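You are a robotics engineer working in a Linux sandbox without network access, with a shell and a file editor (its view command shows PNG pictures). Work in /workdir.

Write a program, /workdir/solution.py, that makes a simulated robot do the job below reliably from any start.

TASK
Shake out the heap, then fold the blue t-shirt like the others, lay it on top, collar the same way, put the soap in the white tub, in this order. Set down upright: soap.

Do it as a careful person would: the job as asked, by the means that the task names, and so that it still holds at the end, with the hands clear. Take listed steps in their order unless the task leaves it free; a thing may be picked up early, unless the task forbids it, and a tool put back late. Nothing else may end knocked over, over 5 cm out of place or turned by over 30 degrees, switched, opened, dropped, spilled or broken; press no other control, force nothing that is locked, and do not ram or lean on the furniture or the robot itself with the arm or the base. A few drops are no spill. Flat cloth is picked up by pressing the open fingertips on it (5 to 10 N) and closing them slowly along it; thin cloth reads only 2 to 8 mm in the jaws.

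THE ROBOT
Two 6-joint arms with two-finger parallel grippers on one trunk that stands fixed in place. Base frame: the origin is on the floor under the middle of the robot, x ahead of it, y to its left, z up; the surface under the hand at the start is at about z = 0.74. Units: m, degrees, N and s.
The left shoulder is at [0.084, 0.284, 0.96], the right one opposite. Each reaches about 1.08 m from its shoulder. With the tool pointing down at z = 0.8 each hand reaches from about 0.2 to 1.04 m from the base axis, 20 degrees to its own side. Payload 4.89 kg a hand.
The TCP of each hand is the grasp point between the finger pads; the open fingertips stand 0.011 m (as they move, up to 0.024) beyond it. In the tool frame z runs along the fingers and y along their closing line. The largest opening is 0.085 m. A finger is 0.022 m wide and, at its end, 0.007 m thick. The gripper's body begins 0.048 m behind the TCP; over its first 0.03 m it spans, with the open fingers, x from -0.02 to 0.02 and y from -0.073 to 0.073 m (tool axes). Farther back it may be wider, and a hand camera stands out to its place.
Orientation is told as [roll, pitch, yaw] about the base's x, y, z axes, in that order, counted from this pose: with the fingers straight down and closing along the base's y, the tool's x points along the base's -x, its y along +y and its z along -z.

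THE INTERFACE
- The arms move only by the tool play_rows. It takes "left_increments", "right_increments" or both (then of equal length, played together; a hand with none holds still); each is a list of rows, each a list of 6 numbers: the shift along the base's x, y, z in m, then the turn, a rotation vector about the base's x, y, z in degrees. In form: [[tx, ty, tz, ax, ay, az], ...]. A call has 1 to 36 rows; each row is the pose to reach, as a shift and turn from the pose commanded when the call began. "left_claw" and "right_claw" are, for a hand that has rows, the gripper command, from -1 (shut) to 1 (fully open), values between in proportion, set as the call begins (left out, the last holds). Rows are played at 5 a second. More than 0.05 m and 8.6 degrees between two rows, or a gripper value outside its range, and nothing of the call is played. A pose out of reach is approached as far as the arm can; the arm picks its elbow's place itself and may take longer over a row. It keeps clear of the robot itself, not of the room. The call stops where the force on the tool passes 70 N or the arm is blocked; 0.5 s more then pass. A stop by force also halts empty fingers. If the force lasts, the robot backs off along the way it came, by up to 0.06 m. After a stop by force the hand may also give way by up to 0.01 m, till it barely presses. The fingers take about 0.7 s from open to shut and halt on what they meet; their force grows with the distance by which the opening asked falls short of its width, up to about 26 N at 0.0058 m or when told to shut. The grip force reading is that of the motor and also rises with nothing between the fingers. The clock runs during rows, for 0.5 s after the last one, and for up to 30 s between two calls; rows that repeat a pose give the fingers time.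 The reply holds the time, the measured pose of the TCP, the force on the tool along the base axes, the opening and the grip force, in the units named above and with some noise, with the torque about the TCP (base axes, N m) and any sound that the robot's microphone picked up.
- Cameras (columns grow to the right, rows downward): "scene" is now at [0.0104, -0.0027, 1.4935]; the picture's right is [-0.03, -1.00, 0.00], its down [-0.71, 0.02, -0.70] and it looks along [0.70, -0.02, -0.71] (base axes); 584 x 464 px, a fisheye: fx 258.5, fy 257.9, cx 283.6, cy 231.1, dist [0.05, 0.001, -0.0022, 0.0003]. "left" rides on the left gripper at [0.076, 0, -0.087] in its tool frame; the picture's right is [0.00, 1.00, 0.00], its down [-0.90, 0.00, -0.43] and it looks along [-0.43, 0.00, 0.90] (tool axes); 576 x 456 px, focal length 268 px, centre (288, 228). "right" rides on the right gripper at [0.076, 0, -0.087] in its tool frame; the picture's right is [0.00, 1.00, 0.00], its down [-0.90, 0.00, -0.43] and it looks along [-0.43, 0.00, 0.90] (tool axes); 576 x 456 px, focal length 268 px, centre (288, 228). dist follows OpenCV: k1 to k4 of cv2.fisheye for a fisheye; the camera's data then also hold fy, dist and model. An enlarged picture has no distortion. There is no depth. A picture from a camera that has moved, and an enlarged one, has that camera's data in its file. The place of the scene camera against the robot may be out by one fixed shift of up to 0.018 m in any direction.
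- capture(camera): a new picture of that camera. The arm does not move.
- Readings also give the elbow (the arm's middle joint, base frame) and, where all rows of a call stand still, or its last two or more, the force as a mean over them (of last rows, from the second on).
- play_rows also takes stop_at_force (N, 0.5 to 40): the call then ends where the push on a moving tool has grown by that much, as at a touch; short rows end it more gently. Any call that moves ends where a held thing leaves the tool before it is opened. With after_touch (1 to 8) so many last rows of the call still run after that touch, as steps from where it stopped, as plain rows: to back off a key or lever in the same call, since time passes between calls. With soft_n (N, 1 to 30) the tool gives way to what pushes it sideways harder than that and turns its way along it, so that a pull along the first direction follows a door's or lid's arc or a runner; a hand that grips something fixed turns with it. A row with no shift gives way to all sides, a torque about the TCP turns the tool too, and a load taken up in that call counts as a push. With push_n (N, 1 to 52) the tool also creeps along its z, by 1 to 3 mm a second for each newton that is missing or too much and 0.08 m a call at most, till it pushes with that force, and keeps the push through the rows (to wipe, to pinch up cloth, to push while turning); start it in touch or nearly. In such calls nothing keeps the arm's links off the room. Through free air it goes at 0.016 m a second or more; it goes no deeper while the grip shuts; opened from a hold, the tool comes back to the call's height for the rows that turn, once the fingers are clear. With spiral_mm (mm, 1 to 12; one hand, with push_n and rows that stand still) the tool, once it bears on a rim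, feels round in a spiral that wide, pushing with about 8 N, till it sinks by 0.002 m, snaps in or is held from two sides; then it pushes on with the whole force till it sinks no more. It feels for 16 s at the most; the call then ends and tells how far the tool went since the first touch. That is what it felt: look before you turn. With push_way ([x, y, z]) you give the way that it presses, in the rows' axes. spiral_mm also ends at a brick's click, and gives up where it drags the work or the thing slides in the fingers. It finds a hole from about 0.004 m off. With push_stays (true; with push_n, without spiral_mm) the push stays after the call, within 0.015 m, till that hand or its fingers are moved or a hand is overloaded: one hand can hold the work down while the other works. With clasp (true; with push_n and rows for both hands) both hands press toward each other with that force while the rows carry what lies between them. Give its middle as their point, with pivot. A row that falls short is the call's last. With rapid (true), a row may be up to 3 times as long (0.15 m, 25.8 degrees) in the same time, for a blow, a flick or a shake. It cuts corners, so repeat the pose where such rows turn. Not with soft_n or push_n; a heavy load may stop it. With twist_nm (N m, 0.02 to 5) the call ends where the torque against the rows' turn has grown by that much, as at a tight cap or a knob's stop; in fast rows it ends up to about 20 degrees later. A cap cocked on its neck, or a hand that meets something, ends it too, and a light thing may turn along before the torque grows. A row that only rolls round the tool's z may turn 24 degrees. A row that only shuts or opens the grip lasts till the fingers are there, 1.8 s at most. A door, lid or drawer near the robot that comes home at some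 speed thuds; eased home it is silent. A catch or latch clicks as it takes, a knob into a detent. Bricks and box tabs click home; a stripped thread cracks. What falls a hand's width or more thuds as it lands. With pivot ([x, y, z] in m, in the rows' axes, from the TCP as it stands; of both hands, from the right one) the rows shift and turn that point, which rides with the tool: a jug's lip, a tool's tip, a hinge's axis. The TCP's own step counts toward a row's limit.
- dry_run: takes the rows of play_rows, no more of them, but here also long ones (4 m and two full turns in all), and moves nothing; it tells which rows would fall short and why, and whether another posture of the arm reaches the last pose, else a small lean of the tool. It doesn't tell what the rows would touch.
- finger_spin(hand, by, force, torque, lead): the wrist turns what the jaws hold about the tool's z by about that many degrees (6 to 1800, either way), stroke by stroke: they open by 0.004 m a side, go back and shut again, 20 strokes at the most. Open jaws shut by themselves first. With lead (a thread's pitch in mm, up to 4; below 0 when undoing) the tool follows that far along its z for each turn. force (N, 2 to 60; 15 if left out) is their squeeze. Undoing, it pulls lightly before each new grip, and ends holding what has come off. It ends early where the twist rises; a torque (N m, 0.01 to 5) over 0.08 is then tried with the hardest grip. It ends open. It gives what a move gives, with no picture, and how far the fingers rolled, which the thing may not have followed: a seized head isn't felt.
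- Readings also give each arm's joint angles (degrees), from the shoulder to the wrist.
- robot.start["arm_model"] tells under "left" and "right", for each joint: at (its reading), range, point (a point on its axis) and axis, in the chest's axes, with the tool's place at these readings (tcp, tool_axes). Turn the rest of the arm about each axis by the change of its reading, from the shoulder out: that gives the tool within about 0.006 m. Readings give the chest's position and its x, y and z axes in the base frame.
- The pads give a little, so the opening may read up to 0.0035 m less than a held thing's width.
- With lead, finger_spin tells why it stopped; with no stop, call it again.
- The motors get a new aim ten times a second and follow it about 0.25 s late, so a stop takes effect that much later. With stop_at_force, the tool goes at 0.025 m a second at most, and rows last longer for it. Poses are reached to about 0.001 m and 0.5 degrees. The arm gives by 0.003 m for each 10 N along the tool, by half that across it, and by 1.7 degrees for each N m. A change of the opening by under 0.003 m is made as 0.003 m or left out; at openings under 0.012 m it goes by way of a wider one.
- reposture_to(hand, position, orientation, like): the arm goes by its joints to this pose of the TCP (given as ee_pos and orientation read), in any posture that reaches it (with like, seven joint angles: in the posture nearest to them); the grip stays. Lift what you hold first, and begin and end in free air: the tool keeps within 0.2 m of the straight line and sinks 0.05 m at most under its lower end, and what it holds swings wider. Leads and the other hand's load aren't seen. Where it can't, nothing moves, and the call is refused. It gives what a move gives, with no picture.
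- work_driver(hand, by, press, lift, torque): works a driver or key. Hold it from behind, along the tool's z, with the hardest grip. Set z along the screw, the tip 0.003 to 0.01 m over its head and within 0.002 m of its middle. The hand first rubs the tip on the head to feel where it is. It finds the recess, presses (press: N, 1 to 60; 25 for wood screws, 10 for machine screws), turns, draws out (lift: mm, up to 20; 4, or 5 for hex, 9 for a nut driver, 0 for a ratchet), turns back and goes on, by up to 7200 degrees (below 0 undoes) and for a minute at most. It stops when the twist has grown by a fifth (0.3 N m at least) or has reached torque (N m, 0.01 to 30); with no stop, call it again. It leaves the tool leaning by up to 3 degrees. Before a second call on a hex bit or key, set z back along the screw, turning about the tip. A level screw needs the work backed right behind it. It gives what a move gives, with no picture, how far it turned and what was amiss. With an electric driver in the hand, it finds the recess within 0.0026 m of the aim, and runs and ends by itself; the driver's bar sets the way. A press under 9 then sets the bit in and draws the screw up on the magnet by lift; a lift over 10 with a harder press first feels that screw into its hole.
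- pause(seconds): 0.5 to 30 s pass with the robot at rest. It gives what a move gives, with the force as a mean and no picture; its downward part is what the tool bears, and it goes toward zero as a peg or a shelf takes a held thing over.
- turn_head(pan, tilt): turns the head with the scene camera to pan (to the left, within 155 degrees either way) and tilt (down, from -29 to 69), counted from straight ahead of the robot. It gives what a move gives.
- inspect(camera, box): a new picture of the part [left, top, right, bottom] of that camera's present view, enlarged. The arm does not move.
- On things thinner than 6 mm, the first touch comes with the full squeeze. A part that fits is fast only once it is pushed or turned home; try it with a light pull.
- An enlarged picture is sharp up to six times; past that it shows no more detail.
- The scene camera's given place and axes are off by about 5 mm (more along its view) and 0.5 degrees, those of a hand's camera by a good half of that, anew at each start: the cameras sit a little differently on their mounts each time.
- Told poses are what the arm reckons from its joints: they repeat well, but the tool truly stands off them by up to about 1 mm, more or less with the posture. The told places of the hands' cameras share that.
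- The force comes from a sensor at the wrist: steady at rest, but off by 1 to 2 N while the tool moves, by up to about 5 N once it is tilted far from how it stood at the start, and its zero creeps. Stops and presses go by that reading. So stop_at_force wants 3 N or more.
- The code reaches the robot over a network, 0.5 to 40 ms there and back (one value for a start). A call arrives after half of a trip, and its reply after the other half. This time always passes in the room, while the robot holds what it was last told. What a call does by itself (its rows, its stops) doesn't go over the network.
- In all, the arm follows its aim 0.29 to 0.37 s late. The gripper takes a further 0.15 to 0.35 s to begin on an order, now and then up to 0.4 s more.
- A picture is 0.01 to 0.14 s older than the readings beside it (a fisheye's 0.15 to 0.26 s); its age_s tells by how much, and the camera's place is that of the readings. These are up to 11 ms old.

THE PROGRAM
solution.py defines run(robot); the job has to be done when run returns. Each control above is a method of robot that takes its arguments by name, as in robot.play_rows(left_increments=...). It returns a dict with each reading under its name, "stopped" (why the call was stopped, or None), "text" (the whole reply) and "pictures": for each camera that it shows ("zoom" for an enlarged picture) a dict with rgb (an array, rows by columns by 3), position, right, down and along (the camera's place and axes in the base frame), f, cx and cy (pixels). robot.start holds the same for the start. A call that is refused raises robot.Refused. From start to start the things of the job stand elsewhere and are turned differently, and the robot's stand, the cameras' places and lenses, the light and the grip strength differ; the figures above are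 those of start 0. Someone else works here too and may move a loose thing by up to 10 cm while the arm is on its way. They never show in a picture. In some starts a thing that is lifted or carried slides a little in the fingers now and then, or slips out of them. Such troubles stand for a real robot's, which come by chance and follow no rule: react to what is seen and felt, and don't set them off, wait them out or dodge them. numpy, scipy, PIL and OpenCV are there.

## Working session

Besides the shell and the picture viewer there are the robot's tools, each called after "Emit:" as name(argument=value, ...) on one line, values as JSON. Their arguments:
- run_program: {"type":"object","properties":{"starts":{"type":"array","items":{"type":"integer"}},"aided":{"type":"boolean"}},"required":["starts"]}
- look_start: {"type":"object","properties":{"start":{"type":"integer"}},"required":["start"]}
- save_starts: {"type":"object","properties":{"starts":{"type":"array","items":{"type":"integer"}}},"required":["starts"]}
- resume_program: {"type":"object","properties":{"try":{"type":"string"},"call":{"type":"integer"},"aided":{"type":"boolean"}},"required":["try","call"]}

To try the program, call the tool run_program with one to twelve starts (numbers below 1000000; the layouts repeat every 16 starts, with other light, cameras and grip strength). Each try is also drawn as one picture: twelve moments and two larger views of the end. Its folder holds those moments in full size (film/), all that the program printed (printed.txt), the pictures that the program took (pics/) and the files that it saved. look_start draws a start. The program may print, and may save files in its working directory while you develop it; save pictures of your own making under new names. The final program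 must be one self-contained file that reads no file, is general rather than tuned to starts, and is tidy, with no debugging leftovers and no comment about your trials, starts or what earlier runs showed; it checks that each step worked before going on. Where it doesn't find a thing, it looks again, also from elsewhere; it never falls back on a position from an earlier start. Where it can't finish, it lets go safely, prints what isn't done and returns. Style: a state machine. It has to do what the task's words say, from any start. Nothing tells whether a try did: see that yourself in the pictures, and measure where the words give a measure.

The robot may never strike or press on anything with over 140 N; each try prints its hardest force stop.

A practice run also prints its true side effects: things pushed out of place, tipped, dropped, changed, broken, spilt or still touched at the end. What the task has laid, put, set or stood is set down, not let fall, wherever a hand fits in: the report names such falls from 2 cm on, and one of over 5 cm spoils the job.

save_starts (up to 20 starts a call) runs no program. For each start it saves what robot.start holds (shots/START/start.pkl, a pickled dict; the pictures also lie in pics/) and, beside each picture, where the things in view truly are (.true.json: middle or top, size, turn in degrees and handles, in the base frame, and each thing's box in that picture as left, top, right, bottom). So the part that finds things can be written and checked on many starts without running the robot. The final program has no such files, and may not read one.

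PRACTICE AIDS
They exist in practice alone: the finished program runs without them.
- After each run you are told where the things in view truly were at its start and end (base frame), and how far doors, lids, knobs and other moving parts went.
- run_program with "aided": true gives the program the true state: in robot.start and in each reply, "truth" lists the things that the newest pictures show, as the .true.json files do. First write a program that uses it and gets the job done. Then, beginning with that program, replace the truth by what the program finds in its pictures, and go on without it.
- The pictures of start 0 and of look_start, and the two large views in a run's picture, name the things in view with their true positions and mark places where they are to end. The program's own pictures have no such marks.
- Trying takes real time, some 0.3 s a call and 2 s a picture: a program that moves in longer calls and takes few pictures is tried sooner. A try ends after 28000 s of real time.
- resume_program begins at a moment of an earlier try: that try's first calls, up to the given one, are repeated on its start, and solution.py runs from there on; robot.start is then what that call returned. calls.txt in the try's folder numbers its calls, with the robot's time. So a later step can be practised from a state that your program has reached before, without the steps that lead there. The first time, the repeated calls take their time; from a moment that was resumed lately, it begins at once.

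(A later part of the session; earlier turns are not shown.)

```bash
cd /workdir; cat dev/parts/30_sight.py dev/parts/40_shirt.py
```

```text
# ---------------------------------------------------------------- seeing

def project(picture, points):
    """The pixels at which points of the base frame appear."""
    offset = points - np.array(picture["position"])
    x, y, z = (offset @ np.array(picture[axis]) for axis in ("right", "down", "along"))
    if picture.get("model") == "fisheye":
        radius = np.hypot(x, y) + 1e-12
        angle = np.arctan2(radius, z)
        scale = angle * np.polyval([*picture["dist"][::-1], 1], angle ** 2) / radius
    else:
        scale = 1 / np.maximum(z, 1e-3)
    return np.stack([picture["cx"] + picture["f"] * scale * x,
                     picture["cy"] + picture.get("fy", picture["f"]) * scale * y], -1)


def opened(mask, size):
    return cv2.morphologyEx(mask.astype(np.uint8), cv2.MORPH_OPEN, np.ones((size, size), np.uint8))


def area_of(outline):
    """Signed: positive for an outline that runs anticlockwise."""
    return (perp(outline) * np.roll(outline, -1, 0)).sum() / 2


def hull_of(points):
    return cv2.convexHull(points.astype(np.float32))[:, 0]


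def square_up(outline, model):
    """The box around a roughly rectangular outline, turned as its four sides are on the mean."""
    yaw = cv2.minAreaRect(outline.astype(np.float32))[2]
    for _ in range(2):
        slants = []
        for way in heading(yaw + np.arange(0, 360, 90)):
            out, along = (outline - outline.mean(0)) @ way, (outline - outline.mean(0)) @ perp(way)
            side = (out > 0) & (np.abs(along) < 0.33 * np.ptp(along))
            slants.append(np.polyfit(along[side], out[side], 1)[0] if side.sum() > 5 else 0)
        yaw -= np.degrees(np.mean(slants))
    axes = heading(np.array([yaw, yaw + 90]))
    low, high = np.percentile(outline @ axes.T, [1, 99], axis=0)
    return replace(model, size=(*(high - low), model.size[2]), centre=(low + high) / 2 @ axes, yaw=yaw)


def turned_to(box, yaw):
    """The same box, told from the side that faces most nearly that way."""
    quarters = round(wrap(yaw - box.yaw) / 90)
    size = (box.size[1], box.size[0], box.size[2]) if quarters % 2 else box.size
    return replace(box, size=size, yaw=yaw + wrap(box.yaw - yaw, 90))


def collar_zone(box):
    """Places where the collar seam of a folded shirt runs if the box's yaw points to the collar."""
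    grid = np.array(list(product(np.arange(0.016, 0.075, 0.001), np.arange(-0.045, 0.046, 0.003))))
    return box.centre + np.c_[box.size[0] / 2 - grid[:, 0], grid[:, 1]] @ box.axes


class View:
    """A picture redrawn as a plan of a stretch of the table, with its colours sorted."""

    def __init__(self, picture, centre, half, height=0.004, grain=0.0015):
        self.eye = np.array(picture["position"]) - at((0, 0), 0)
        self.corner, self.height, self.grain = np.add(centre, half), height, grain
        rows, columns = np.indices(np.round(2 * np.array(half) / grain).astype(int))
        self.xy = self.corner - grain * np.stack([rows, columns], -1)
        pixels = project(picture, np.dstack([self.xy, np.full(rows.shape, TABLE_Z + height)])).astype(np.float32)
        self.rgb = cv2.remap(picture["rgb"], pixels, None, cv2.INTER_LINEAR)
        self.seen = ((pixels > 1) & (pixels < np.array(picture["rgb"].shape[1::-1]) - 2)).all(-1)
        r, g, b = cv2.split(np.log(cv2.GaussianBlur(self.rgb.astype(np.float32), (0, 0), 0.8) + 4))
        red, yellow = r - g, g - b
        self.seams = cv2.GaussianBlur(g, (0, 0), 0.003 / grain) - g
        lit = self.seen & (np.maximum(r, b) > np.log(28))
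        glaring = r > np.log(235)
        woody = lit & (red < 0.4) & (yellow < 0.75)
        plain = woody & (red > 0.09) & (yellow > 0.3) & (g > np.log(60))
        wood_red, wood_yellow, wood_light = (np.median(c[plain]) if plain.mean() > 0.03 else usual
                                             for c, usual in ((red, 0.2), (yellow, 0.45), (g, 5.0)))
        cool = lit & (red + yellow < -0.3)
        bright = lit & (g > wood_light - 0.9)
        tinted = yellow > np.where(glaring, 0.3, 0.55) * wood_yellow
        self.blue = cool & (yellow < 0.25 * (red + yellow))
        self.teal = cool & ~self.blue
        self.red = lit & (red > np.where(glaring, 0.25, 0.4)) & (yellow < 0.55 * red)
        self.yellow = lit & (yellow - red > wood_yellow - wood_red + 0.17) & (red > -0.06)
        self.white = bright & (np.abs(red - 0.02) < 0.13) & (yellow > -0.1) & ~tinted
        self.wood = woody & tinted & (glaring | (red > max(0.03, wood_red - 0.13))) & ~self.yellow & ~self.red

    def cells(self, xy):
        """Row and column of places."""
        return (self.corner - xy) / self.grain

    def sample(self, layer, xy):
        return map_coordinates(layer.astype(np.float32), np.moveaxis(self.cells(xy), -1, 0), order=1)

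    def inside(self, outline):
        mask = np.zeros(self.seen.shape, np.uint8)
        cv2.fillPoly(mask, [np.round(self.cells(outline)[:, ::-1]).astype(np.int32)], 1)
        return mask > 0

    def blobs(self, mask, least):
        """The outlines of the patches of at least that area, anticlockwise, the largest first."""
        contours, _ = cv2.findContours(opened(mask, 2 if self.grain > 0.002 else 3), cv2.RETR_EXTERNAL,
                                       cv2.CHAIN_APPROX_NONE)
        outlines = [self.corner - self.grain * c[:, 0, ::-1] for c in contours if len(c) > 8]
        outlines = [o if area_of(o) > 0 else o[::-1] for o in outlines]
        return sorted((o for o in outlines if area_of(o) >= least), key=area_of, reverse=True)

    def shadow(self, xy, height):
        """Where places at that height show in this plan."""
        return self.eye[:2] + (xy - self.eye[:2]) * (self.eye[2] - self.height) / (self.eye[2] - height)

    def beside(self, mask, outline):
        """Which points of an outline have that colour close by."""
        reach = 2 * round(0.012 / self.grain) + 1
        return self.sample(cv2.dilate(opened(mask, 2), np.ones((reach, reach), np.uint8)), outline) > 0.5

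    def fit_box(self, edge, model, taper=0.0):
        """The box whose silhouette passes best through the edge points, and the misfit."""
        points = edge[::max(1, len(edge) // 120)]

        def misfit(v):
            box = replace(model, centre=v[:2], yaw=v[2])
            top = box.corners()
            foot = top + taper * unit(box.centre - top)
            top, foot = self.shadow(top, box.top), self.shadow(foot, box.foot)
            ways = np.r_[box.axes, perp(unit(top - foot))]
            ways = np.r_[ways, -ways].T
            return (points @ ways - (np.r_[top, foot] @ ways).max(0)).max(1)

        middle = (edge.min(0) + edge.max(0)) / 2
        guess = 2 * middle - self.shadow(middle, (model.foot + model.top) / 2)
        starts = sorted((np.r_[guess, yaw] for yaw in range(-90, 90, 15)), key=lambda v: np.abs(misfit(v)).mean())
        fit = min((least_squares(misfit, v, loss="soft_l1", f_scale=0.002, x_scale=[0.01, 0.01, 5], max_nfev=25)
                   for v in starts[:3]), key=lambda f: f.cost)
        return replace(model, centre=fit.x[:2], yaw=wrap(fit.x[2], 180)), np.abs(fit.fun).mean()

    def best_box(self, edges, model, tolerance, taper=0.0):
        enough = 0.9 * sum(model.size[:2]) / self.grain
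        fits = [self.fit_box(edge, model, taper) for edge in edges[:4] if len(edge) > enough]
        box, misfit = min(fits, key=lambda f: f[1], default=(None, np.inf))
        return box if misfit < tolerance else None

    def lifted(self, outline, height):
        """Where an outline of this plan truly is if it lies at that height."""
        return self.eye[:2] + (outline - self.eye[:2]) * (self.eye[2] - height) / (self.eye[2] - self.height)

    def stitching(self, xy):
        """How strongly dark seam lines show around these places."""
        return np.percentile(self.sample(self.seams, xy), 96)

    def find_pile(self):
        """The red top shirt, known by the teal tray around it; its yaw points to its collar."""
        for top in self.blobs(self.red, 0.03):
            box = square_up(self.lifted(top, PILE.foot), PILE)
            whole = np.abs(np.sort(box.size[:2]) - np.sort(PILE.size[:2])).max() < 0.035
            if whole and self.beside(self.teal, top + 0.008 * unit(top - top.mean(0))).mean() > 0.25:
                sides = [turned_to(box, box.yaw + turn) for turn in (0, 90, 180, 270)]
                best = max(sides, key=lambda side: self.stitching(self.shadow(collar_zone(side), PILE.top)))
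                return replace(best, yaw=wrap(best.yaw))
        return None

    def find_shirt(self):
        patches = self.blobs(self.blue, 0.008)
        return Shirt(self, patches[0]) if patches else None

    def find_tub(self):
        wood = np.concatenate([np.empty((0, 2)), *self.blobs(self.wood, 0.02)])
        if not len(wood):
            return None
        table = self.inside(hull_of(wood))
        pale = self.white | self.seen & ~self.wood & ~self.blue & ~self.teal & ~self.red & (self.rgb[..., 1] > 50)
        outlines = self.blobs(opened(pale & table, round(0.02 / self.grain)), 0.035)
        return self.best_box([o[self.beside(self.wood, o)] for o in outlines], TUB, 0.009, taper=0.02)

    def soap_outlines(self, beyond):
        """Yellow patches of the soap's size on the table and off the shirt, whose print is yellow too."""
        mask = self.yellow & (self.xy[..., 0] > beyond)
        for outline in self.blobs(self.blue, 0.01)[:1]:
            mask &= ~self.inside(outline)
        size = 2 * round(0.003 / self.grain) + 1
        mask = cv2.morphologyEx(mask.astype(np.uint8), cv2.MORPH_CLOSE, np.ones((size, size), np.uint8))
        hulls = [self.inside(hull_of(o)) for o in self.blobs(mask, 0.0016) if area_of(o) < 0.016]
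        return [self.blobs(hull, 0)[0] for hull in hulls]

    def find_soap(self, beyond, tolerance=0.004):
        return self.best_box(self.soap_outlines(beyond), SOAP, tolerance)

    def find_table_edge(self, beyond):
        """The x of the table's near edge: where the wood ends, short of a place known to be on it."""
        wood = self.wood.astype(np.float32)
        bare = (self.seen & ~self.wood & ~self.blue & ~self.teal & ~self.red).astype(np.float32)
        band = max(2, round(0.015 / self.grain))
        score = [(wood[k - band:k].mean(0) * bare[k:k + band].mean(0)).mean() for k in range(band, len(wood) - band)]
        x = self.xy[band:len(wood) - band, 0, 0] + self.grain / 2
        score = np.where(x < beyond, score, 0)
        return x[score.argmax()] if score.max() > 0.15 else None


@dataclass
class Frame:
    """Places on a garment: how far up from an origin, and how far to the left of it."""
    origin: np.ndarray
    up: np.ndarray

    @property
    def left(self):
        return perp(self.up)

    def place(self, up, left):
        return self.origin + up * self.up + left * self.left

    def measure(self, xy):
        return (xy - self.origin) @ self.up, (xy - self.origin) @ self.left

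    def span(self, outline, height):
        """Where the outline's right and left sides are at that height."""
        up, left = self.measure(outline)
        band = left[np.abs(up - height) < 0.008]
        return (band.min(), band.max()) if len(band) else (0.0, 0.0)

    def reach(self, outline, offset):
        """Where the outline's lower and upper ends are at that offset from the middle."""
        return Frame(self.origin, -self.left).span(outline, -offset)


@dataclass
class Hem:
    corners: np.ndarray     # as they follow each other anticlockwise round the shirt
    frame: Frame            # from the hem's middle toward the neck
    is_open: bool           # the body lies at its full width behind it


@dataclass
class Collar:
    tips: np.ndarray        # indices into the outline, anticlockwise
    frame: Frame            # from between the tips toward the hem


@dataclass
class Packet:
    box: Box                # through the straight part of each edge; its yaw points to the collar
    outline: np.ndarray
    sticks_out: float       # the most that the outline goes beyond the box
    sun: np.ndarray         # middle of the print on the chest, or None

    @property
    def frame(self):
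        return Frame(self.box.centre, self.box.axes[0])

    def flaws(self, model, slack):
        """What keeps it from being folded like the model; the limits grow with the slack."""
        size = np.array(self.box.size[:2])
        up, left = (np.inf, np.inf) if self.sun is None else self.frame.measure(self.sun)
        measures = {"size": (np.abs(size - 0.003 - model.size[:2]).max(), 0.02),
                    "sticking out": (self.sticks_out, 0.014),
                    "squareness": (1 - area_of(self.outline) / size.prod(), 0.07),
                    "collar to the side": (abs(left), 0.017),
                    "collar off the edge": (abs(size[0] / 2 - up - SUN_DEPTH), 0.018)}
        return [name for name, (value, limit) in measures.items() if value > limit * slack]


class Shirt:
    """The blue shirt's outline in a view, and what can be told from it."""
    STEP = 0.002

    def __init__(self, view, blue):
        self.view = view
        hull = view.inside(hull_of(blue))
        _, patch = cv2.connectedComponents(opened(view.yellow | view.white, 5))
        printed = (patch > 0) & (np.bincount(patch.ravel(), hull.ravel()) > 0.6 * np.bincount(patch.ravel()))[patch]
        cloth = view.inside(blue) | (hull & (view.blue | printed))
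        cloth = cv2.morphologyEx(cloth.astype(np.uint8), cv2.MORPH_CLOSE, np.ones((3, 3), np.uint8))
        line = gaussian_filter1d(view.blobs(cloth, 0.004)[0], 1.2, axis=0, mode="wrap")
        run = np.r_[0, np.cumsum(length(np.roll(line, -1, 0) - line))]
        marks = np.arange(0, run[-1], self.STEP)
        self.outline = np.stack([np.interp(marks, run[:-1], c, period=run[-1]) for c in line.T], 1)
        self.mask = view.inside(self.outline)
        self.points = view.xy[self.mask]
        self.shows_print = (self.mask & printed).sum() * view.grain ** 2 > 0.0004
        index = np.arange(len(self.outline))
        self.sharpness = wrap(angle_of(self.point(index + 14) - self.outline)
                              - angle_of(self.outline - self.point(index - 14)))
        self.corners = index[self.sharpness >= np.maximum(maximum_filter1d(self.sharpness, 21, mode="wrap"), 35)]

    def point(self, index):
        return self.outline[index % len(self.outline)]

    def inward(self, place, radius=0.04):
        """The way into the cloth from a place on its outline."""
        distance = length(self.points - place)
        return unit(self.points[distance < distance.min() + radius].mean(0) - place)

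    def end(self, way):
        """The corner that sticks out farthest that way."""
        return self.outline[(self.outline @ way + 0.0003 * np.clip(self.sharpness, 0, 110)).argmax()]

    def partner(self, corner):
        """The corner, about a hem's length from this one, that is freest to be pinched; or None."""
        def merit(k):
            crowd = (length(self.points - self.outline[k]) < 0.05).sum() * self.view.grain ** 2 / (np.pi * 0.05 ** 2)
            return -crowd - abs(length(self.outline[k] - corner) - 0.32)

        near = [k for k in self.corners if 0.27 < length(self.outline[k] - corner) < 0.43]
        return self.outline[max(near, key=merit)] if near else None

    def stitching(self, index):
        """How strongly a seam line runs beside that stretch of the outline."""
        inward = perp(unit(self.point(index + 7) - self.point(index - 7)))
        depths = np.array([np.linspace(d - slant, d + slant, len(index))
                           for d in np.arange(0.009, 0.028, 0.001) for slant in np.arange(-0.006, 0.007, 0.002)])
        return np.median(self.view.sample(self.view.seams, self.point(index) + depths[..., None] * inward), 1).max()

    def hem(self):
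        """The hem, if both its corners show: a straight, stitched edge of the right length."""
        found = []
        for first, last in product(self.corners, repeat=2):
            a, b = self.outline[first], self.outline[last]
            index = first + np.arange(8, (last - first) % len(self.outline) - 8)
            frame = Frame((a + b) / 2, perp(unit(b - a)))
            if not 0.26 < length(b - a) < 0.36 or np.abs(frame.measure(self.point(index))[0]).max() > 0.022:
                continue
            sides = np.array([frame.span(self.outline, height) for height in (0.05, 0.1, 0.15, 0.2)])
            is_open = np.abs(np.abs(sides) - HEM_WIDTH / 2).max() < 0.04 and frame.reach(self.outline, 0)[1] > 0.3
            found.append((self.stitching(index) + 0.015 * is_open, Hem(np.array([a, b]), frame, is_open)))
        merit, hem = max(found, key=lambda f: f[0], default=(0, None))
        return hem if merit > 0.022 else None

    def collars(self, shoulder):
        """Shallow notches between two tips, with that much of sloping shoulder on both sides; the best first."""
        found, beyond = [], round(shoulder / self.STEP)
        for first, last in product(self.corners, repeat=2):
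            last += len(self.outline) * (last < first)
            a, b = self.point(first), self.point(last)
            if abs(length(b - a) - NECK_WIDTH) > 0.02 or (last - first) * self.STEP > 1.3 * NECK_WIDTH:
                continue
            frame = Frame((a + b) / 2, perp(unit(b - a)))
            depth, aside = frame.measure(self.point(np.arange(first - beyond, last + beyond + 1)))
            misfit = np.abs(depth - np.interp(np.abs(aside), *COLLAR_LINE)).mean()
            if depth[len(depth) // 2] > 0.002 and misfit < 0.007:
                found.append((misfit, Collar(np.array([first, last]), frame)))
        return [collar for _, collar in sorted(found, key=lambda f: f[0])]

    def middle(self):
        """The place that is deepest inside the outline."""
        depth = cv2.distanceTransform(np.pad(self.mask, 1).astype(np.uint8), cv2.DIST_L2, 3)[1:-1, 1:-1]
        return self.view.xy[np.unravel_index(depth.argmax(), depth.shape)]

    def packet(self, yaw, height):
        """The shirt taken as a folded one that lies at that height with its collar about that way."""
        outline = self.view.lifted(self.outline, height)
        box = turned_to(square_up(outline, PILE), yaw)
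        up, left = Frame(box.centre, box.axes[0]).measure(outline)
        edges, extremes = [], []
        for out, along, size in ((up, left, box.size[1]), (left, up, box.size[0])):
            for sign in (1, -1):
                side = sign * out[(sign * out > 0) & (np.abs(along) < 0.42 * size)]
                edges.append(np.percentile(side, 60) if len(side) else 0)
                extremes.append((sign * out).max())
        far, near, left, right = edges
        box = replace(box, size=(far + near, left + right, PILE.size[2]),
                      centre=box.centre + np.array([far - near, left - right]) / 2 @ box.axes)
        suns = self.view.blobs(self.view.yellow & self.mask, 0.001)
        sun = self.view.lifted(suns[0].mean(0), height + 0.018) if suns else None
        return Packet(box, outline, np.subtract(extremes, edges).max(), sun)
```

```bash
cd /workdir; cat dev/parts/50_work.py dev/parts/60_job.py
```

```text
# ---------------------------------------------------------------- working at the table

@dataclass
class Grip:
    place: np.ndarray       # between the fingertips
    inward: np.ndarray      # the jaws close along this line
    yaw: float              # of the two yaws that do so, the one nearer to this is taken
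    scoop: float = 0.0      # lean of the fingers toward inward
    slew: float = 90.0      # how far the closing line may be turned to gain reach or room
    floor: float = 0.0      # height of the fingertips


class Bench:
    """What stands on the table, and the hand movements that all the steps share."""

    def __init__(self, robot):
        self.body = Body(robot)
        self.edge = self.pile = self.soap = self.tub = None
        self.lane = 0.0

    def obstacles(self):
        wall = Box((0.2, 4.0, 1.0), centre=np.array([self.edge + TABLE_DEPTH + 0.1, 0.0]))
        tray = replace(TRAY, centre=self.pile.centre, yaw=self.pile.yaw)
        dish = replace(DISH, centre=self.soap.centre, yaw=self.soap.yaw)
        return [wall, tray, self.pile, self.tub, dish, self.soap]

    def room(self, points, obstacles=None):
        return min(box.distance(points).min() for box in obstacles or self.obstacles())

    def free_span(self, near, far):
        """The right and left ends of the bare table between the tub and the pile, over that stretch of x."""
        xs, ys = np.arange(self.edge + near, self.edge + far, 0.02), np.arange(-0.4, 0.6, 0.005)
        places = np.array([(x, y, 0.0) for y in ys for x in xs])
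        _, tray, _, tub, dish, _ = self.obstacles()
        right, left = (np.any(blocked.reshape(len(ys), -1), axis=1) for blocked in
                       (tub.distance(places) < 0.01, (tray.distance(places) < 0) | (dish.distance(places) < 0.015)))
        return ys[right].max(initial=-0.4), ys[left & (ys > ys[right].max(initial=-0.4))].min(initial=0.6)

    def choose_lane(self):
        """The y of the strip of table on which the shirt is worked: with room for the sleeves and for the body."""
        lanes = np.arange(-0.1, 0.3, 0.005)
        spare = np.min([np.minimum(lanes - right, left - lanes) - half for (right, left), half in
                        ((self.free_span(0.08, 0.26), 0.26), (self.free_span(0.26, 0.52), 0.2))], 0)
        self.lane = float(lanes[(np.minimum(spare, 0) - 0.1 * np.abs(lanes - 0.03)).argmax()])

    def spot(self, depth, aside=0.0):
        return np.array([self.edge + depth, self.lane + aside])

    def overlook(self, hand, place, height):
        """The pose from which a hand's camera sees down on a place."""
        return pose(place - [0, SIDE[hand] * 0.02], height, OUTWARD_YAW[hand])

    def parked(self, hand):
        return self.overlook(hand, self.pile.centre if hand == "left" else self.tub.centre, 0.42)

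    def away(self, hand):
        return pose((0.48, SIDE[hand] * 0.7), 0.4, OUTWARD_YAW[hand])

    def travel(self, goals, opening=WIDE, then=None):
        """Takes the hands up, over to their goals and on to the poses of then; one by one if they would meet."""
        body = self.body
        starts = {h: body.pose(h) for h in goals}
        lifts = {h: raised(p, max(p[2], CLEAR)) for h, p in starts.items()}
        overs = {h: raised(p, max(p[2], CLEAR)) for h, p in goals.items()}
        orders = [[overs]] + [[{**lifts, first: overs[first]}, overs] for first in goals if len(goals) > 1]

        def tightest(order):
            stops = [lifts, *order]
            return min(body.gap({h: body.arms[h].fit(a[h] + t * (b[h] - a[h])) for h in goals})
                       for a, b in zip(stops, stops[1:]) for t in np.linspace(0.1, 0.9, 9))

        order = orders[0] if tightest(orders[0]) > ARM_GAP else max(orders, key=tightest)
        stops = [lifts, *order, goals] + ([{**goals, **then}] if then else [])
        body.move({h: [stop[h] for stop in stops] for h in goals}, [0.4] + [0.6] * len(order) + [0.4, 0.2][:1 + bool(then)],
                  opening, rest=0 if then else 1)

    def pinch_poses(self, hand, grip, opening, obstacles=None):
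        """Poses for a pinch that are in reach and clear of other things, each with its awkwardness."""
        arm, obstacles, found = self.body.arms[hand], obstacles or self.obstacles(), []
        slews = [s for s in range(-75, 91, 15) if abs(s) <= grip.slew]
        options = sorted((0.6 * abs(slew) + abs(tilt) + 2 * abs(tip), slew, tilt, tip)
                         for slew, tilt, tip in product(slews, range(-45, 46, 9), (-7, 0, 7)))
        for cost, slew, tilt, tip in options:
            closing = heading(angle_of(grip.inward) + slew)
            yaw = grip.yaw + wrap(angle_of(closing) - 90 - grip.yaw, 180)
            p = pose(grip.place, 0, yaw, tilt * heading(yaw) + (grip.scoop + tip) * closing)
            if abs(yaw - MIDDLE_YAW[hand]) > 155 or arm.slack(raised(p, grip.floor + 0.03)) < 0.015:
                continue
            points = hand_points(p, opening)
            tips, body = points[:10], points[10:]
            p[2] = grip.floor - tips[:, 2].min()
            points[:, 2] += p[2]
            on_table = body[body[:, 0] > self.edge - 0.02]
            if self.room(body, obstacles) > 0.018 and self.room(tips, obstacles) > 0.002 \
                    and on_table[:, 2].min(initial=1) > 0.015:
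                found.append((cost, p))
        return found[:80]

    def plan_pinch(self, *choices, opening, onward=lambda hand, p: []):
        """Of several choices of grips, the least awkward poses that keep the arms apart, also on their onward way."""
        plans = []
        for grips in choices:
            found = [self.pinch_poses(h, grip, opening) for h, grip in grips.items()]
            plans += [(sum(cost for cost, _ in pick), {h: p for h, (_, p) in zip(grips, pick)}) for pick in product(*found)]

        @cache
        def sweep(hand, p):
            arm, p = self.body.arms[hand], np.array(p)
            return [arm.balls(arm.fit(q)) for q in (raised(backed(p, 0.08), CLEAR), p, *onward(hand, p))]

        for _, poses in sorted(plans, key=lambda plan: plan[0])[:2500]:
            if len(poses) == 1 or all(room_between(*balls) > ARM_GAP
                                      for balls in zip(*(sweep(h, tuple(p)) for h, p in poses.items()))):
                return poses
        return None

    def pinch(self, poses, opening, force=7, thickness=0.008):
        """Presses the open fingertips on the cloth and shuts them along it; a hand that stays empty tries farther in."""
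        body = self.body
        if poses is None:
            raise Trouble("the cloth cannot be reached where it should be pinched")
        self.travel({h: backed(poses[h], 0.08) if h in poses else self.parked(h) for h in HANDS}, opening,
                    then={h: backed(p, thickness) for h, p in poses.items()})
        empty = poses
        for attempt in range(3):
            if attempt:
                body.move({h: [backed(poses[h], 0.025)] for h in empty}, 0.1, opening, rest=3)
                poses = {h: shifted(p, 0.008 * self.shirt.inward(p[:2])) for h, p in poses.items()}
                body.move({h: [backed(poses[h], thickness)] for h in empty}, 0.1)
            body.stay(empty, 3 + round(thickness / 0.003), push_n=force)
            body.stay(empty, 1, 0.0, push_n=force)
            empty = [h for h in poses if body.opening(h) < EMPTY]
            if not empty:
                return {h: body.pose(h) for h in poses}
        raise Trouble("the fingers do not get hold of the cloth")

    def check_hold(self, hands):
        if any(self.body.opening(h) < EMPTY for h in hands):
            raise Trouble("a hand does not hold the cloth")

    def carry(self, stops, speed=0.25, **options):
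        """Moves the holding hands through stops, each a pose for every one of them, and checks the hold."""
        self.body.move({h: [stop[h] for stop in stops] for h in stops[0]}, speed, **options)
        self.check_hold(stops[0])

    def comb(self, ways, opening=0.025, far=0.03):
        """Lets go and strokes on, so that the cloth that stood between the fingers lies down."""
        self.body.stay(ways, 1, opening)
        poses = {h: self.body.pose(h) for h in ways}
        self.body.move({h: [shifted(p, far * ways[h], 0.004), shifted(p, (far + 0.02) * ways[h], 0.06)]
                        for h, p in poses.items()}, [0.1, 0.25])

    def stroke(self, paths, speed, opening=0.0):
        """Runs the fingertips along their paths over the cloth, and lifts them off."""
        self.travel({h: raised(path[0], 0.06) for h, path in paths.items()}, opening, then={h: path[0] for h, path in paths.items()})
        self.body.move({h: [*path[1:], raised(path[-1], 0.05)] for h, path in paths.items()},
                       [speed] * (max(map(len, paths.values())) - 1) + [0.25])

    def shake(self, stop):
        low = {h: raised(p, p[2] - 0.1) for h, p in stop.items()}
        self.carry([low, low, stop, stop] * 2, 0.6, rest=1)

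    def look(self):
        """Sees the shirt in the lane from above, and where the things beside it stand by now."""
        body = self.body
        self.travel({"left": pose(self.spot(0.2, 0.07), 0.46, OUTWARD_YAW["left"]), "right": self.parked("right")})
        self.tub = View(body.capture("right"), self.tub.centre, (0.32, 0.32), grain=0.003).find_tub() or self.tub
        picture = body.capture("left")
        self.soap = View(picture, self.soap.centre, (0.2, 0.2), grain=0.002).find_soap(self.edge, 0.002) or self.soap
        view = View(body.enlarge("left", picture, self.spot(0.28), (0.3, 0.27)), self.spot(0.28), (0.34, 0.33))
        self.choose_lane()
        return view.find_shirt()

    def look_at_pile(self, height):
        self.travel({"left": self.overlook("left", self.pile.centre + [0.03, 0.0], 0.46), "right": self.parked("right")})
        close = self.body.enlarge("left", self.body.capture("left"), self.pile.centre, (0.22, 0.22))
        return View(close, self.pile.centre, (0.25, 0.25), height, 0.001)

    def look_around(self):
        """Views of the whole table: from the head with the arms out of the way, then from above each half."""
        self.travel({h: self.away(h) for h in HANDS})
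        for pan, tilt in ((0, 45), (25, 40), (-25, 40), (0, 30)):
            self.body.call("turn_head", pan=pan, tilt=tilt)
            yield View(self.body.capture("scene"), *TABLE_PLAN, grain=0.003)
        self.travel({h: self.overlook(h, np.array([0.62, SIDE[h] * 0.35]), 0.5) for h in HANDS})
        for hand in HANDS:
            yield View(self.body.capture(hand), *TABLE_PLAN, grain=0.003)

# ---------------------------------------------------------------- the job

class Job(Bench):
    """The state machine. A check looks and names the next state; an action is always followed by its check."""
    MOST_ACTIONS = 110
    MOST_TROUBLES = 25

    def __init__(self, robot):
        super().__init__(robot)
        self.steps = ["shake out the heap", "fold the shirt", "lay it on the pile", "put the soap in the tub"]
        self.steps_done = 0
        self.history = []
        self.shirt = self.frame = self.packet = self.plan = self.move = None
        self.checks = {self.draw: self.examine, self.spread: self.examine, self.retrieve: self.examine,
                       self.smooth: self.examine, self.fold_side: self.check_strip, self.fold_half: self.check_packet,
                       self.stack: self.check_stack, self.align: self.check_stack, self.move_soap: self.check_soap}

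    def run(self):
        state, troubles = self.survey, 0
        while state and len(self.history) < self.MOST_ACTIONS and troubles < self.MOST_TROUBLES:
            try:
                following = state()
            except Trouble as trouble:
                print(f"{state.__name__}: {trouble}")
                troubles += 1
                following = state
                self.let_go()
            if state in self.checks:
                self.history.append(self.move if state == self.spread else state.__name__)
            state = self.checks.get(state, following)
        with suppress(Trouble):
            self.travel({h: self.away(h) for h in HANDS})
        if self.steps[self.steps_done:]:
            print("Not done: " + ", ".join(self.steps[self.steps_done:]))

    def in_a_row(self, *actions):
        """How many of the latest actions were among these."""
        return len(list(takewhile(actions.__contains__, reversed(self.history))))

    def let_go(self):
        """Sets down what the hands still hold, and brings them apart if they are close."""
        body = self.body
        poses = {h: body.pose(h) for h in HANDS if EMPTY < body.opening(h) < 0.016}
        if any(p[2] > CLEAR for p in poses.values()):
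            shift = self.spot(0.36) - np.mean([p[:2] for p in poses.values()], 0)
            with suppress(Trouble):
                body.move({h: [raised(shifted(p, shift), height) for height in (0.2, 0.04)] for h, p in poses.items()})
        with suppress(Trouble):
            if poses:
                body.stay(poses, 1, 0.04)
        for hand in sorted(HANDS, key=lambda h: body.pose(h)[0]):
            if body.gap({}) < ARM_GAP:
                p = body.pose(hand)
                with suppress(Trouble):
                    body.move({hand: [raised(shifted(p, (0, SIDE[hand] * 0.1)), max(p[2], CLEAR))]})

    # ------------------------------------------------------------ finding things

    def survey(self):
        """Finds the pile and the tub with the head, then measures everything from above."""
        body = self.body
        for view in self.look_around():
            self.pile, self.tub = view.find_pile() or self.pile, view.find_tub() or self.tub
            if self.pile and self.tub:
                break
        else:
            raise Trouble("the pile or the white tub is not in view")
        pile = None
        for shift in ((0.08, 0.0), (0.0, 0.06), (0.14, -0.1)):
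            self.travel({"left": self.overlook("left", self.pile.centre + shift, 0.46), "right": self.parked("right")})
            picture = body.capture("left")
            view = View(picture, self.pile.centre + [0.05, -0.12], (0.45, 0.35), grain=0.002)
            self.edge = view.find_table_edge(self.pile.centre[0] - 0.1) or self.edge
            self.soap = view.find_soap(self.pile.centre[0] - 0.15) or self.soap
            close = body.enlarge("left", picture, self.pile.centre, (0.17, 0.17))
            pile = pile or View(close, self.pile.centre, (0.2, 0.2), grain=0.001).find_pile()
            if pile and self.edge and self.soap:
                self.pile = pile
                self.choose_lane()
                return self.examine
        raise Trouble("the soap, the pile or the table's edge is not in view")

    # ------------------------------------------------------------ shaking out

    def examine(self):
        """Picks the move that gets the shirt nearer to lying flat, face down, with its hem far."""
        self.steps_done = 0
        shirt = self.shirt = self.look()
        if shirt is None:
            return self.retrieve
        collar, hem = next(iter(shirt.collars(shoulder=0.08)), None), shirt.hem()
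        self.frame = self.laid_out(collar, hem)
        if self.frame:
            rolled = SHIRT_LENGTH - min(self.frame.reach(shirt.outline, out)[1] for out in (-0.1, 0.1))
            if rolled < 0.018 + 0.004 * self.in_a_row("smooth"):
                self.steps_done = 1
                return self.check_strip
            if self.in_a_row("smooth") < 2:
                return self.smooth
        for self.move, choices in self.spreads(collar, hem):
            self.plan = self.plan_pinch(*choices, opening=0.034)
            if self.plan:
                return self.spread
        return self.retrieve if self.in_a_row("draw") % 5 == 4 else self.draw

    def laid_out(self, collar, hem):
        """The frame from the neck toward the hem if the shirt lies ready to be folded, else None."""
        shirt = self.shirt
        if not (collar and hem and hem.is_open and self.in_a_row("smooth", "hem")) or shirt.shows_print:
            return None
        neck = collar.frame.origin
        frame = Frame(neck, unit(hem.frame.origin - neck))
        sides = np.abs([frame.span(shirt.outline, up) for up in (0.08, 0.3, 0.38)])
        whole = area_of(shirt.outline) > 0.76 * SHIRT_AREA and sides.min() > 0.135 and sides.sum(1).min() > 0.295
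        straight = abs(angle_of(frame.up)) < 15 and abs(frame.left @ hem.frame.up) < 0.14
        return frame if whole and straight and neck[0] > self.edge - 0.012 else None

    def spreads(self, collar, hem):
        """The pairs of places to spread the shirt by, the most promising first."""
        shirt = self.shirt
        if not self.history or self.in_a_row("hem", "shoulders", "side", "open", "smooth") >= 12:
            return
        trailing = hem and hem.frame.up[0] > -0.5
        flat = trailing and hem.is_open
        if flat and (not collar or length(collar.frame.origin - hem.frame.origin) > SHIRT_LENGTH - 0.035):
            yield "hem", self.edge_grips(hem.corners + 0.003 * hem.frame.up + 0.01 * np.outer((-1, 1), hem.frame.left), False)
        for beyond in (0.08, 0.13) if collar else ():
            index = collar.tips + np.array([-1, 1]) * round(beyond / shirt.STEP)
            yield "shoulders", self.edge_grips(shirt.point(index) + 0.008 * collar.frame.up, True)
        if collar or flat:
            down = collar.frame.up if collar else -hem.frame.up
            pairs = [(shirt.end(unit(down + 0.8 * out)), shirt.end(unit(out - 0.4 * down)))
                     for out in (perp(down), -perp(down)) if out[0] < 0.7]
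            yield "side", [grips for pair in pairs if length(pair[0] - pair[1]) > 0.2 for grips in self.corner_grips(*pair)]
        if self.in_a_row("open") >= 3:
            return
        if trailing:
            yield "open", self.corner_grips(*hem.corners)
        tip = shirt.end(AHEAD)
        pair = (tip, shirt.partner(tip)) if self.in_a_row("draw", "retrieve") else [shirt.end(unit([-1, y])) for y in (0.8, -0.8)]
        if pair[1] is not None and length(pair[0] - pair[1]) > 0.17:
            yield "open", self.corner_grips(*pair)

    def edge_grips(self, places, at_neck):
        """The left hand takes the wearer's right side, unless that crosses the arms. The places run anticlockwise."""
        left, right = places[::-1] if at_neck == self.shirt.shows_print else places
        turn = turn_to_level(left, right)
        return [{h: Grip(place, unit(right - left), -turn) for h, place in zip(HANDS, (left, right))}] if abs(turn) < 125 else []

    def corner_grip(self, corner, yaw):
        inward = self.shirt.inward(corner)
        place = corner + 0.018 * inward
        place[0] = max(place[0], self.edge + 0.015)
        return Grip(place, perp(inward), yaw)

    def corner_grips(self, *corners):
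        """The ways in which the two hands can take two corners without crossing."""
        return [{h: self.corner_grip(corner, OUTWARD_YAW[h] / 2 - 0.6 * turn_to_level(*pair)) for h, corner in zip(HANDS, pair)}
                for pair in (corners, corners[::-1]) if abs(turn_to_level(*pair)) < 125]

    def draw(self):
        """Takes the shirt up by its nearest corner, so that the farthest one comes to trail."""
        corner = self.shirt.end(-AHEAD)
        plan = self.plan_pinch(*({h: self.corner_grip(corner, OUTWARD_YAW[h] / 3)} for h in HANDS), opening=0.045)
        self.draw_in(self.pinch(plan, 0.045, thickness=0.014))

    def retrieve(self):
        """Takes the shirt up by its middle, wherever it lies."""
        shirt = self.shirt = next(filter(None, (view.find_shirt() for view in self.look_around())), None)
        if shirt is None:
            raise Trouble("the blue shirt is not in view")
        place = shirt.middle()
        under = [box for box in self.obstacles()[1:4] if box.distance(np.array([[*place, 0]]))[0] < 0.03]
        floor = max([box.top + 0.005 for box in under], default=0)
        place = shirt.view.lifted(place, floor + 0.02)
        plan = self.plan_pinch(*({h: Grip(place, AHEAD, OUTWARD_YAW[h], floor=floor)} for h in HANDS), opening=0.06)
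        self.draw_in(self.pinch(plan, 0.06, thickness=0.03))

    def draw_in(self, holds):
        """Shakes the shirt from one hand and draws it onto the table over the edge."""
        (hand, held), = holds.items()
        high = {hand: pose(self.spot(0.16), 0.58, held[3])}
        self.carry([{hand: raised(held, 0.16 + 2.2 * max(0, abs(held[1] - self.lane) - 0.15))}, high], 0.4)
        self.shake(high)
        far, end = (self.spot(min(0.56, x - self.edge), SIDE[hand] * aside) for x, aside in ((1.04, 0.03), (0.97, 0.08)))
        way = [(self.spot(-0.05), 0.56), (self.spot(-0.05), 0.2), (self.spot(0.06), 0.06), (far, 0.04), (end, 0.025)]
        self.carry([{hand: pose(place, height, held[3])} for place, height in way], [0.3, 0.4, 0.25, 0.25, 0.25])
        self.body.stay([hand], 1, 0.045)

    def spread(self):
        """Shakes the shirt out between two corners and draws it flat onto the table over the edge."""
        held = self.pinch(self.plan, 0.034, thickness=0.01)
        line, middle = held["left"][:2] - held["right"][:2], (held["left"][:2] + held["right"][:2]) / 2
        turn, width = turn_to_level(held["left"][:2], held["right"][:2]), min(length(line), 0.46)
        yaws = {h: np.clip(held[h][3] + turn, MIDDLE_YAW[h] - 150, MIDDLE_YAW[h] + 150) for h in HANDS}

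        def lifting(t):
            centre, way = middle + t * (self.spot(0.1) - middle), heading(angle_of(line) + t * turn)
            return {h: pose(centre + SIDE[h] * way * width / 2, 0.06 + 0.52 * t ** 1.5, p[3] + t * (yaws[h] - p[3]),
                            p[4:] * (1 - t * t)) for h, p in held.items()}

        def stop(depth, height, wider=0.0, free=(-1, 1)):
            ys = np.clip(self.lane + np.array([1, -1]) * (width + wider) / 2, *free)
            return {h: pose((self.edge + depth, y), height, yaws[h]) for h, y in zip(HANDS, ys)}

        self.carry([lifting(t) for t in np.linspace(0, 1, 5)], 0.4)
        self.carry([stop(0.1, 0.58, min(0.1, 0.48 - width))], stop_at_force=3)
        width = self.body.pose("left")[1] - self.body.pose("right")[1] - 0.012
        self.shake(stop(0.1, 0.6))
        free = np.add(self.free_span(0.35, 0.55), (0.05, -0.05))
        front = max(-0.09, 0.28 - self.edge)
        end = 0.455 if self.move == "hem" and self.shirt.shows_print else 0.48
        self.carry([stop(front, 0.58), stop(front, 0.25), stop(0.1, 0.11), stop(0.3, 0.09), stop(end - 0.04, 0.05, free=free),
                    stop(end, 0.014, free=free)], [0.3, 0.4, 0.25, 0.25, 0.25, 0.25])
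        self.comb({h: unit([1, 0.5 * SIDE[h]]) for h in HANDS}, 0.03, 0.015)

    def smooth(self):
        """Flicks the hem over where it has turned back."""
        frame = self.frame
        ends = {h: min(frame.reach(self.shirt.outline, SIDE[h] * 0.1)[1], SHIRT_LENGTH - 0.025) for h in HANDS}
        self.stroke({h: [pose(frame.place(end + step, SIDE[h] * 0.1), height, OUTWARD_YAW[h], 20 * frame.up)
                         for step, height in ((-0.055, 0.006), (-0.02, 0.006), (-0.005, 0.016), (0.03, 0.016))]
                     for h, end in ends.items()}, 0.06)
```

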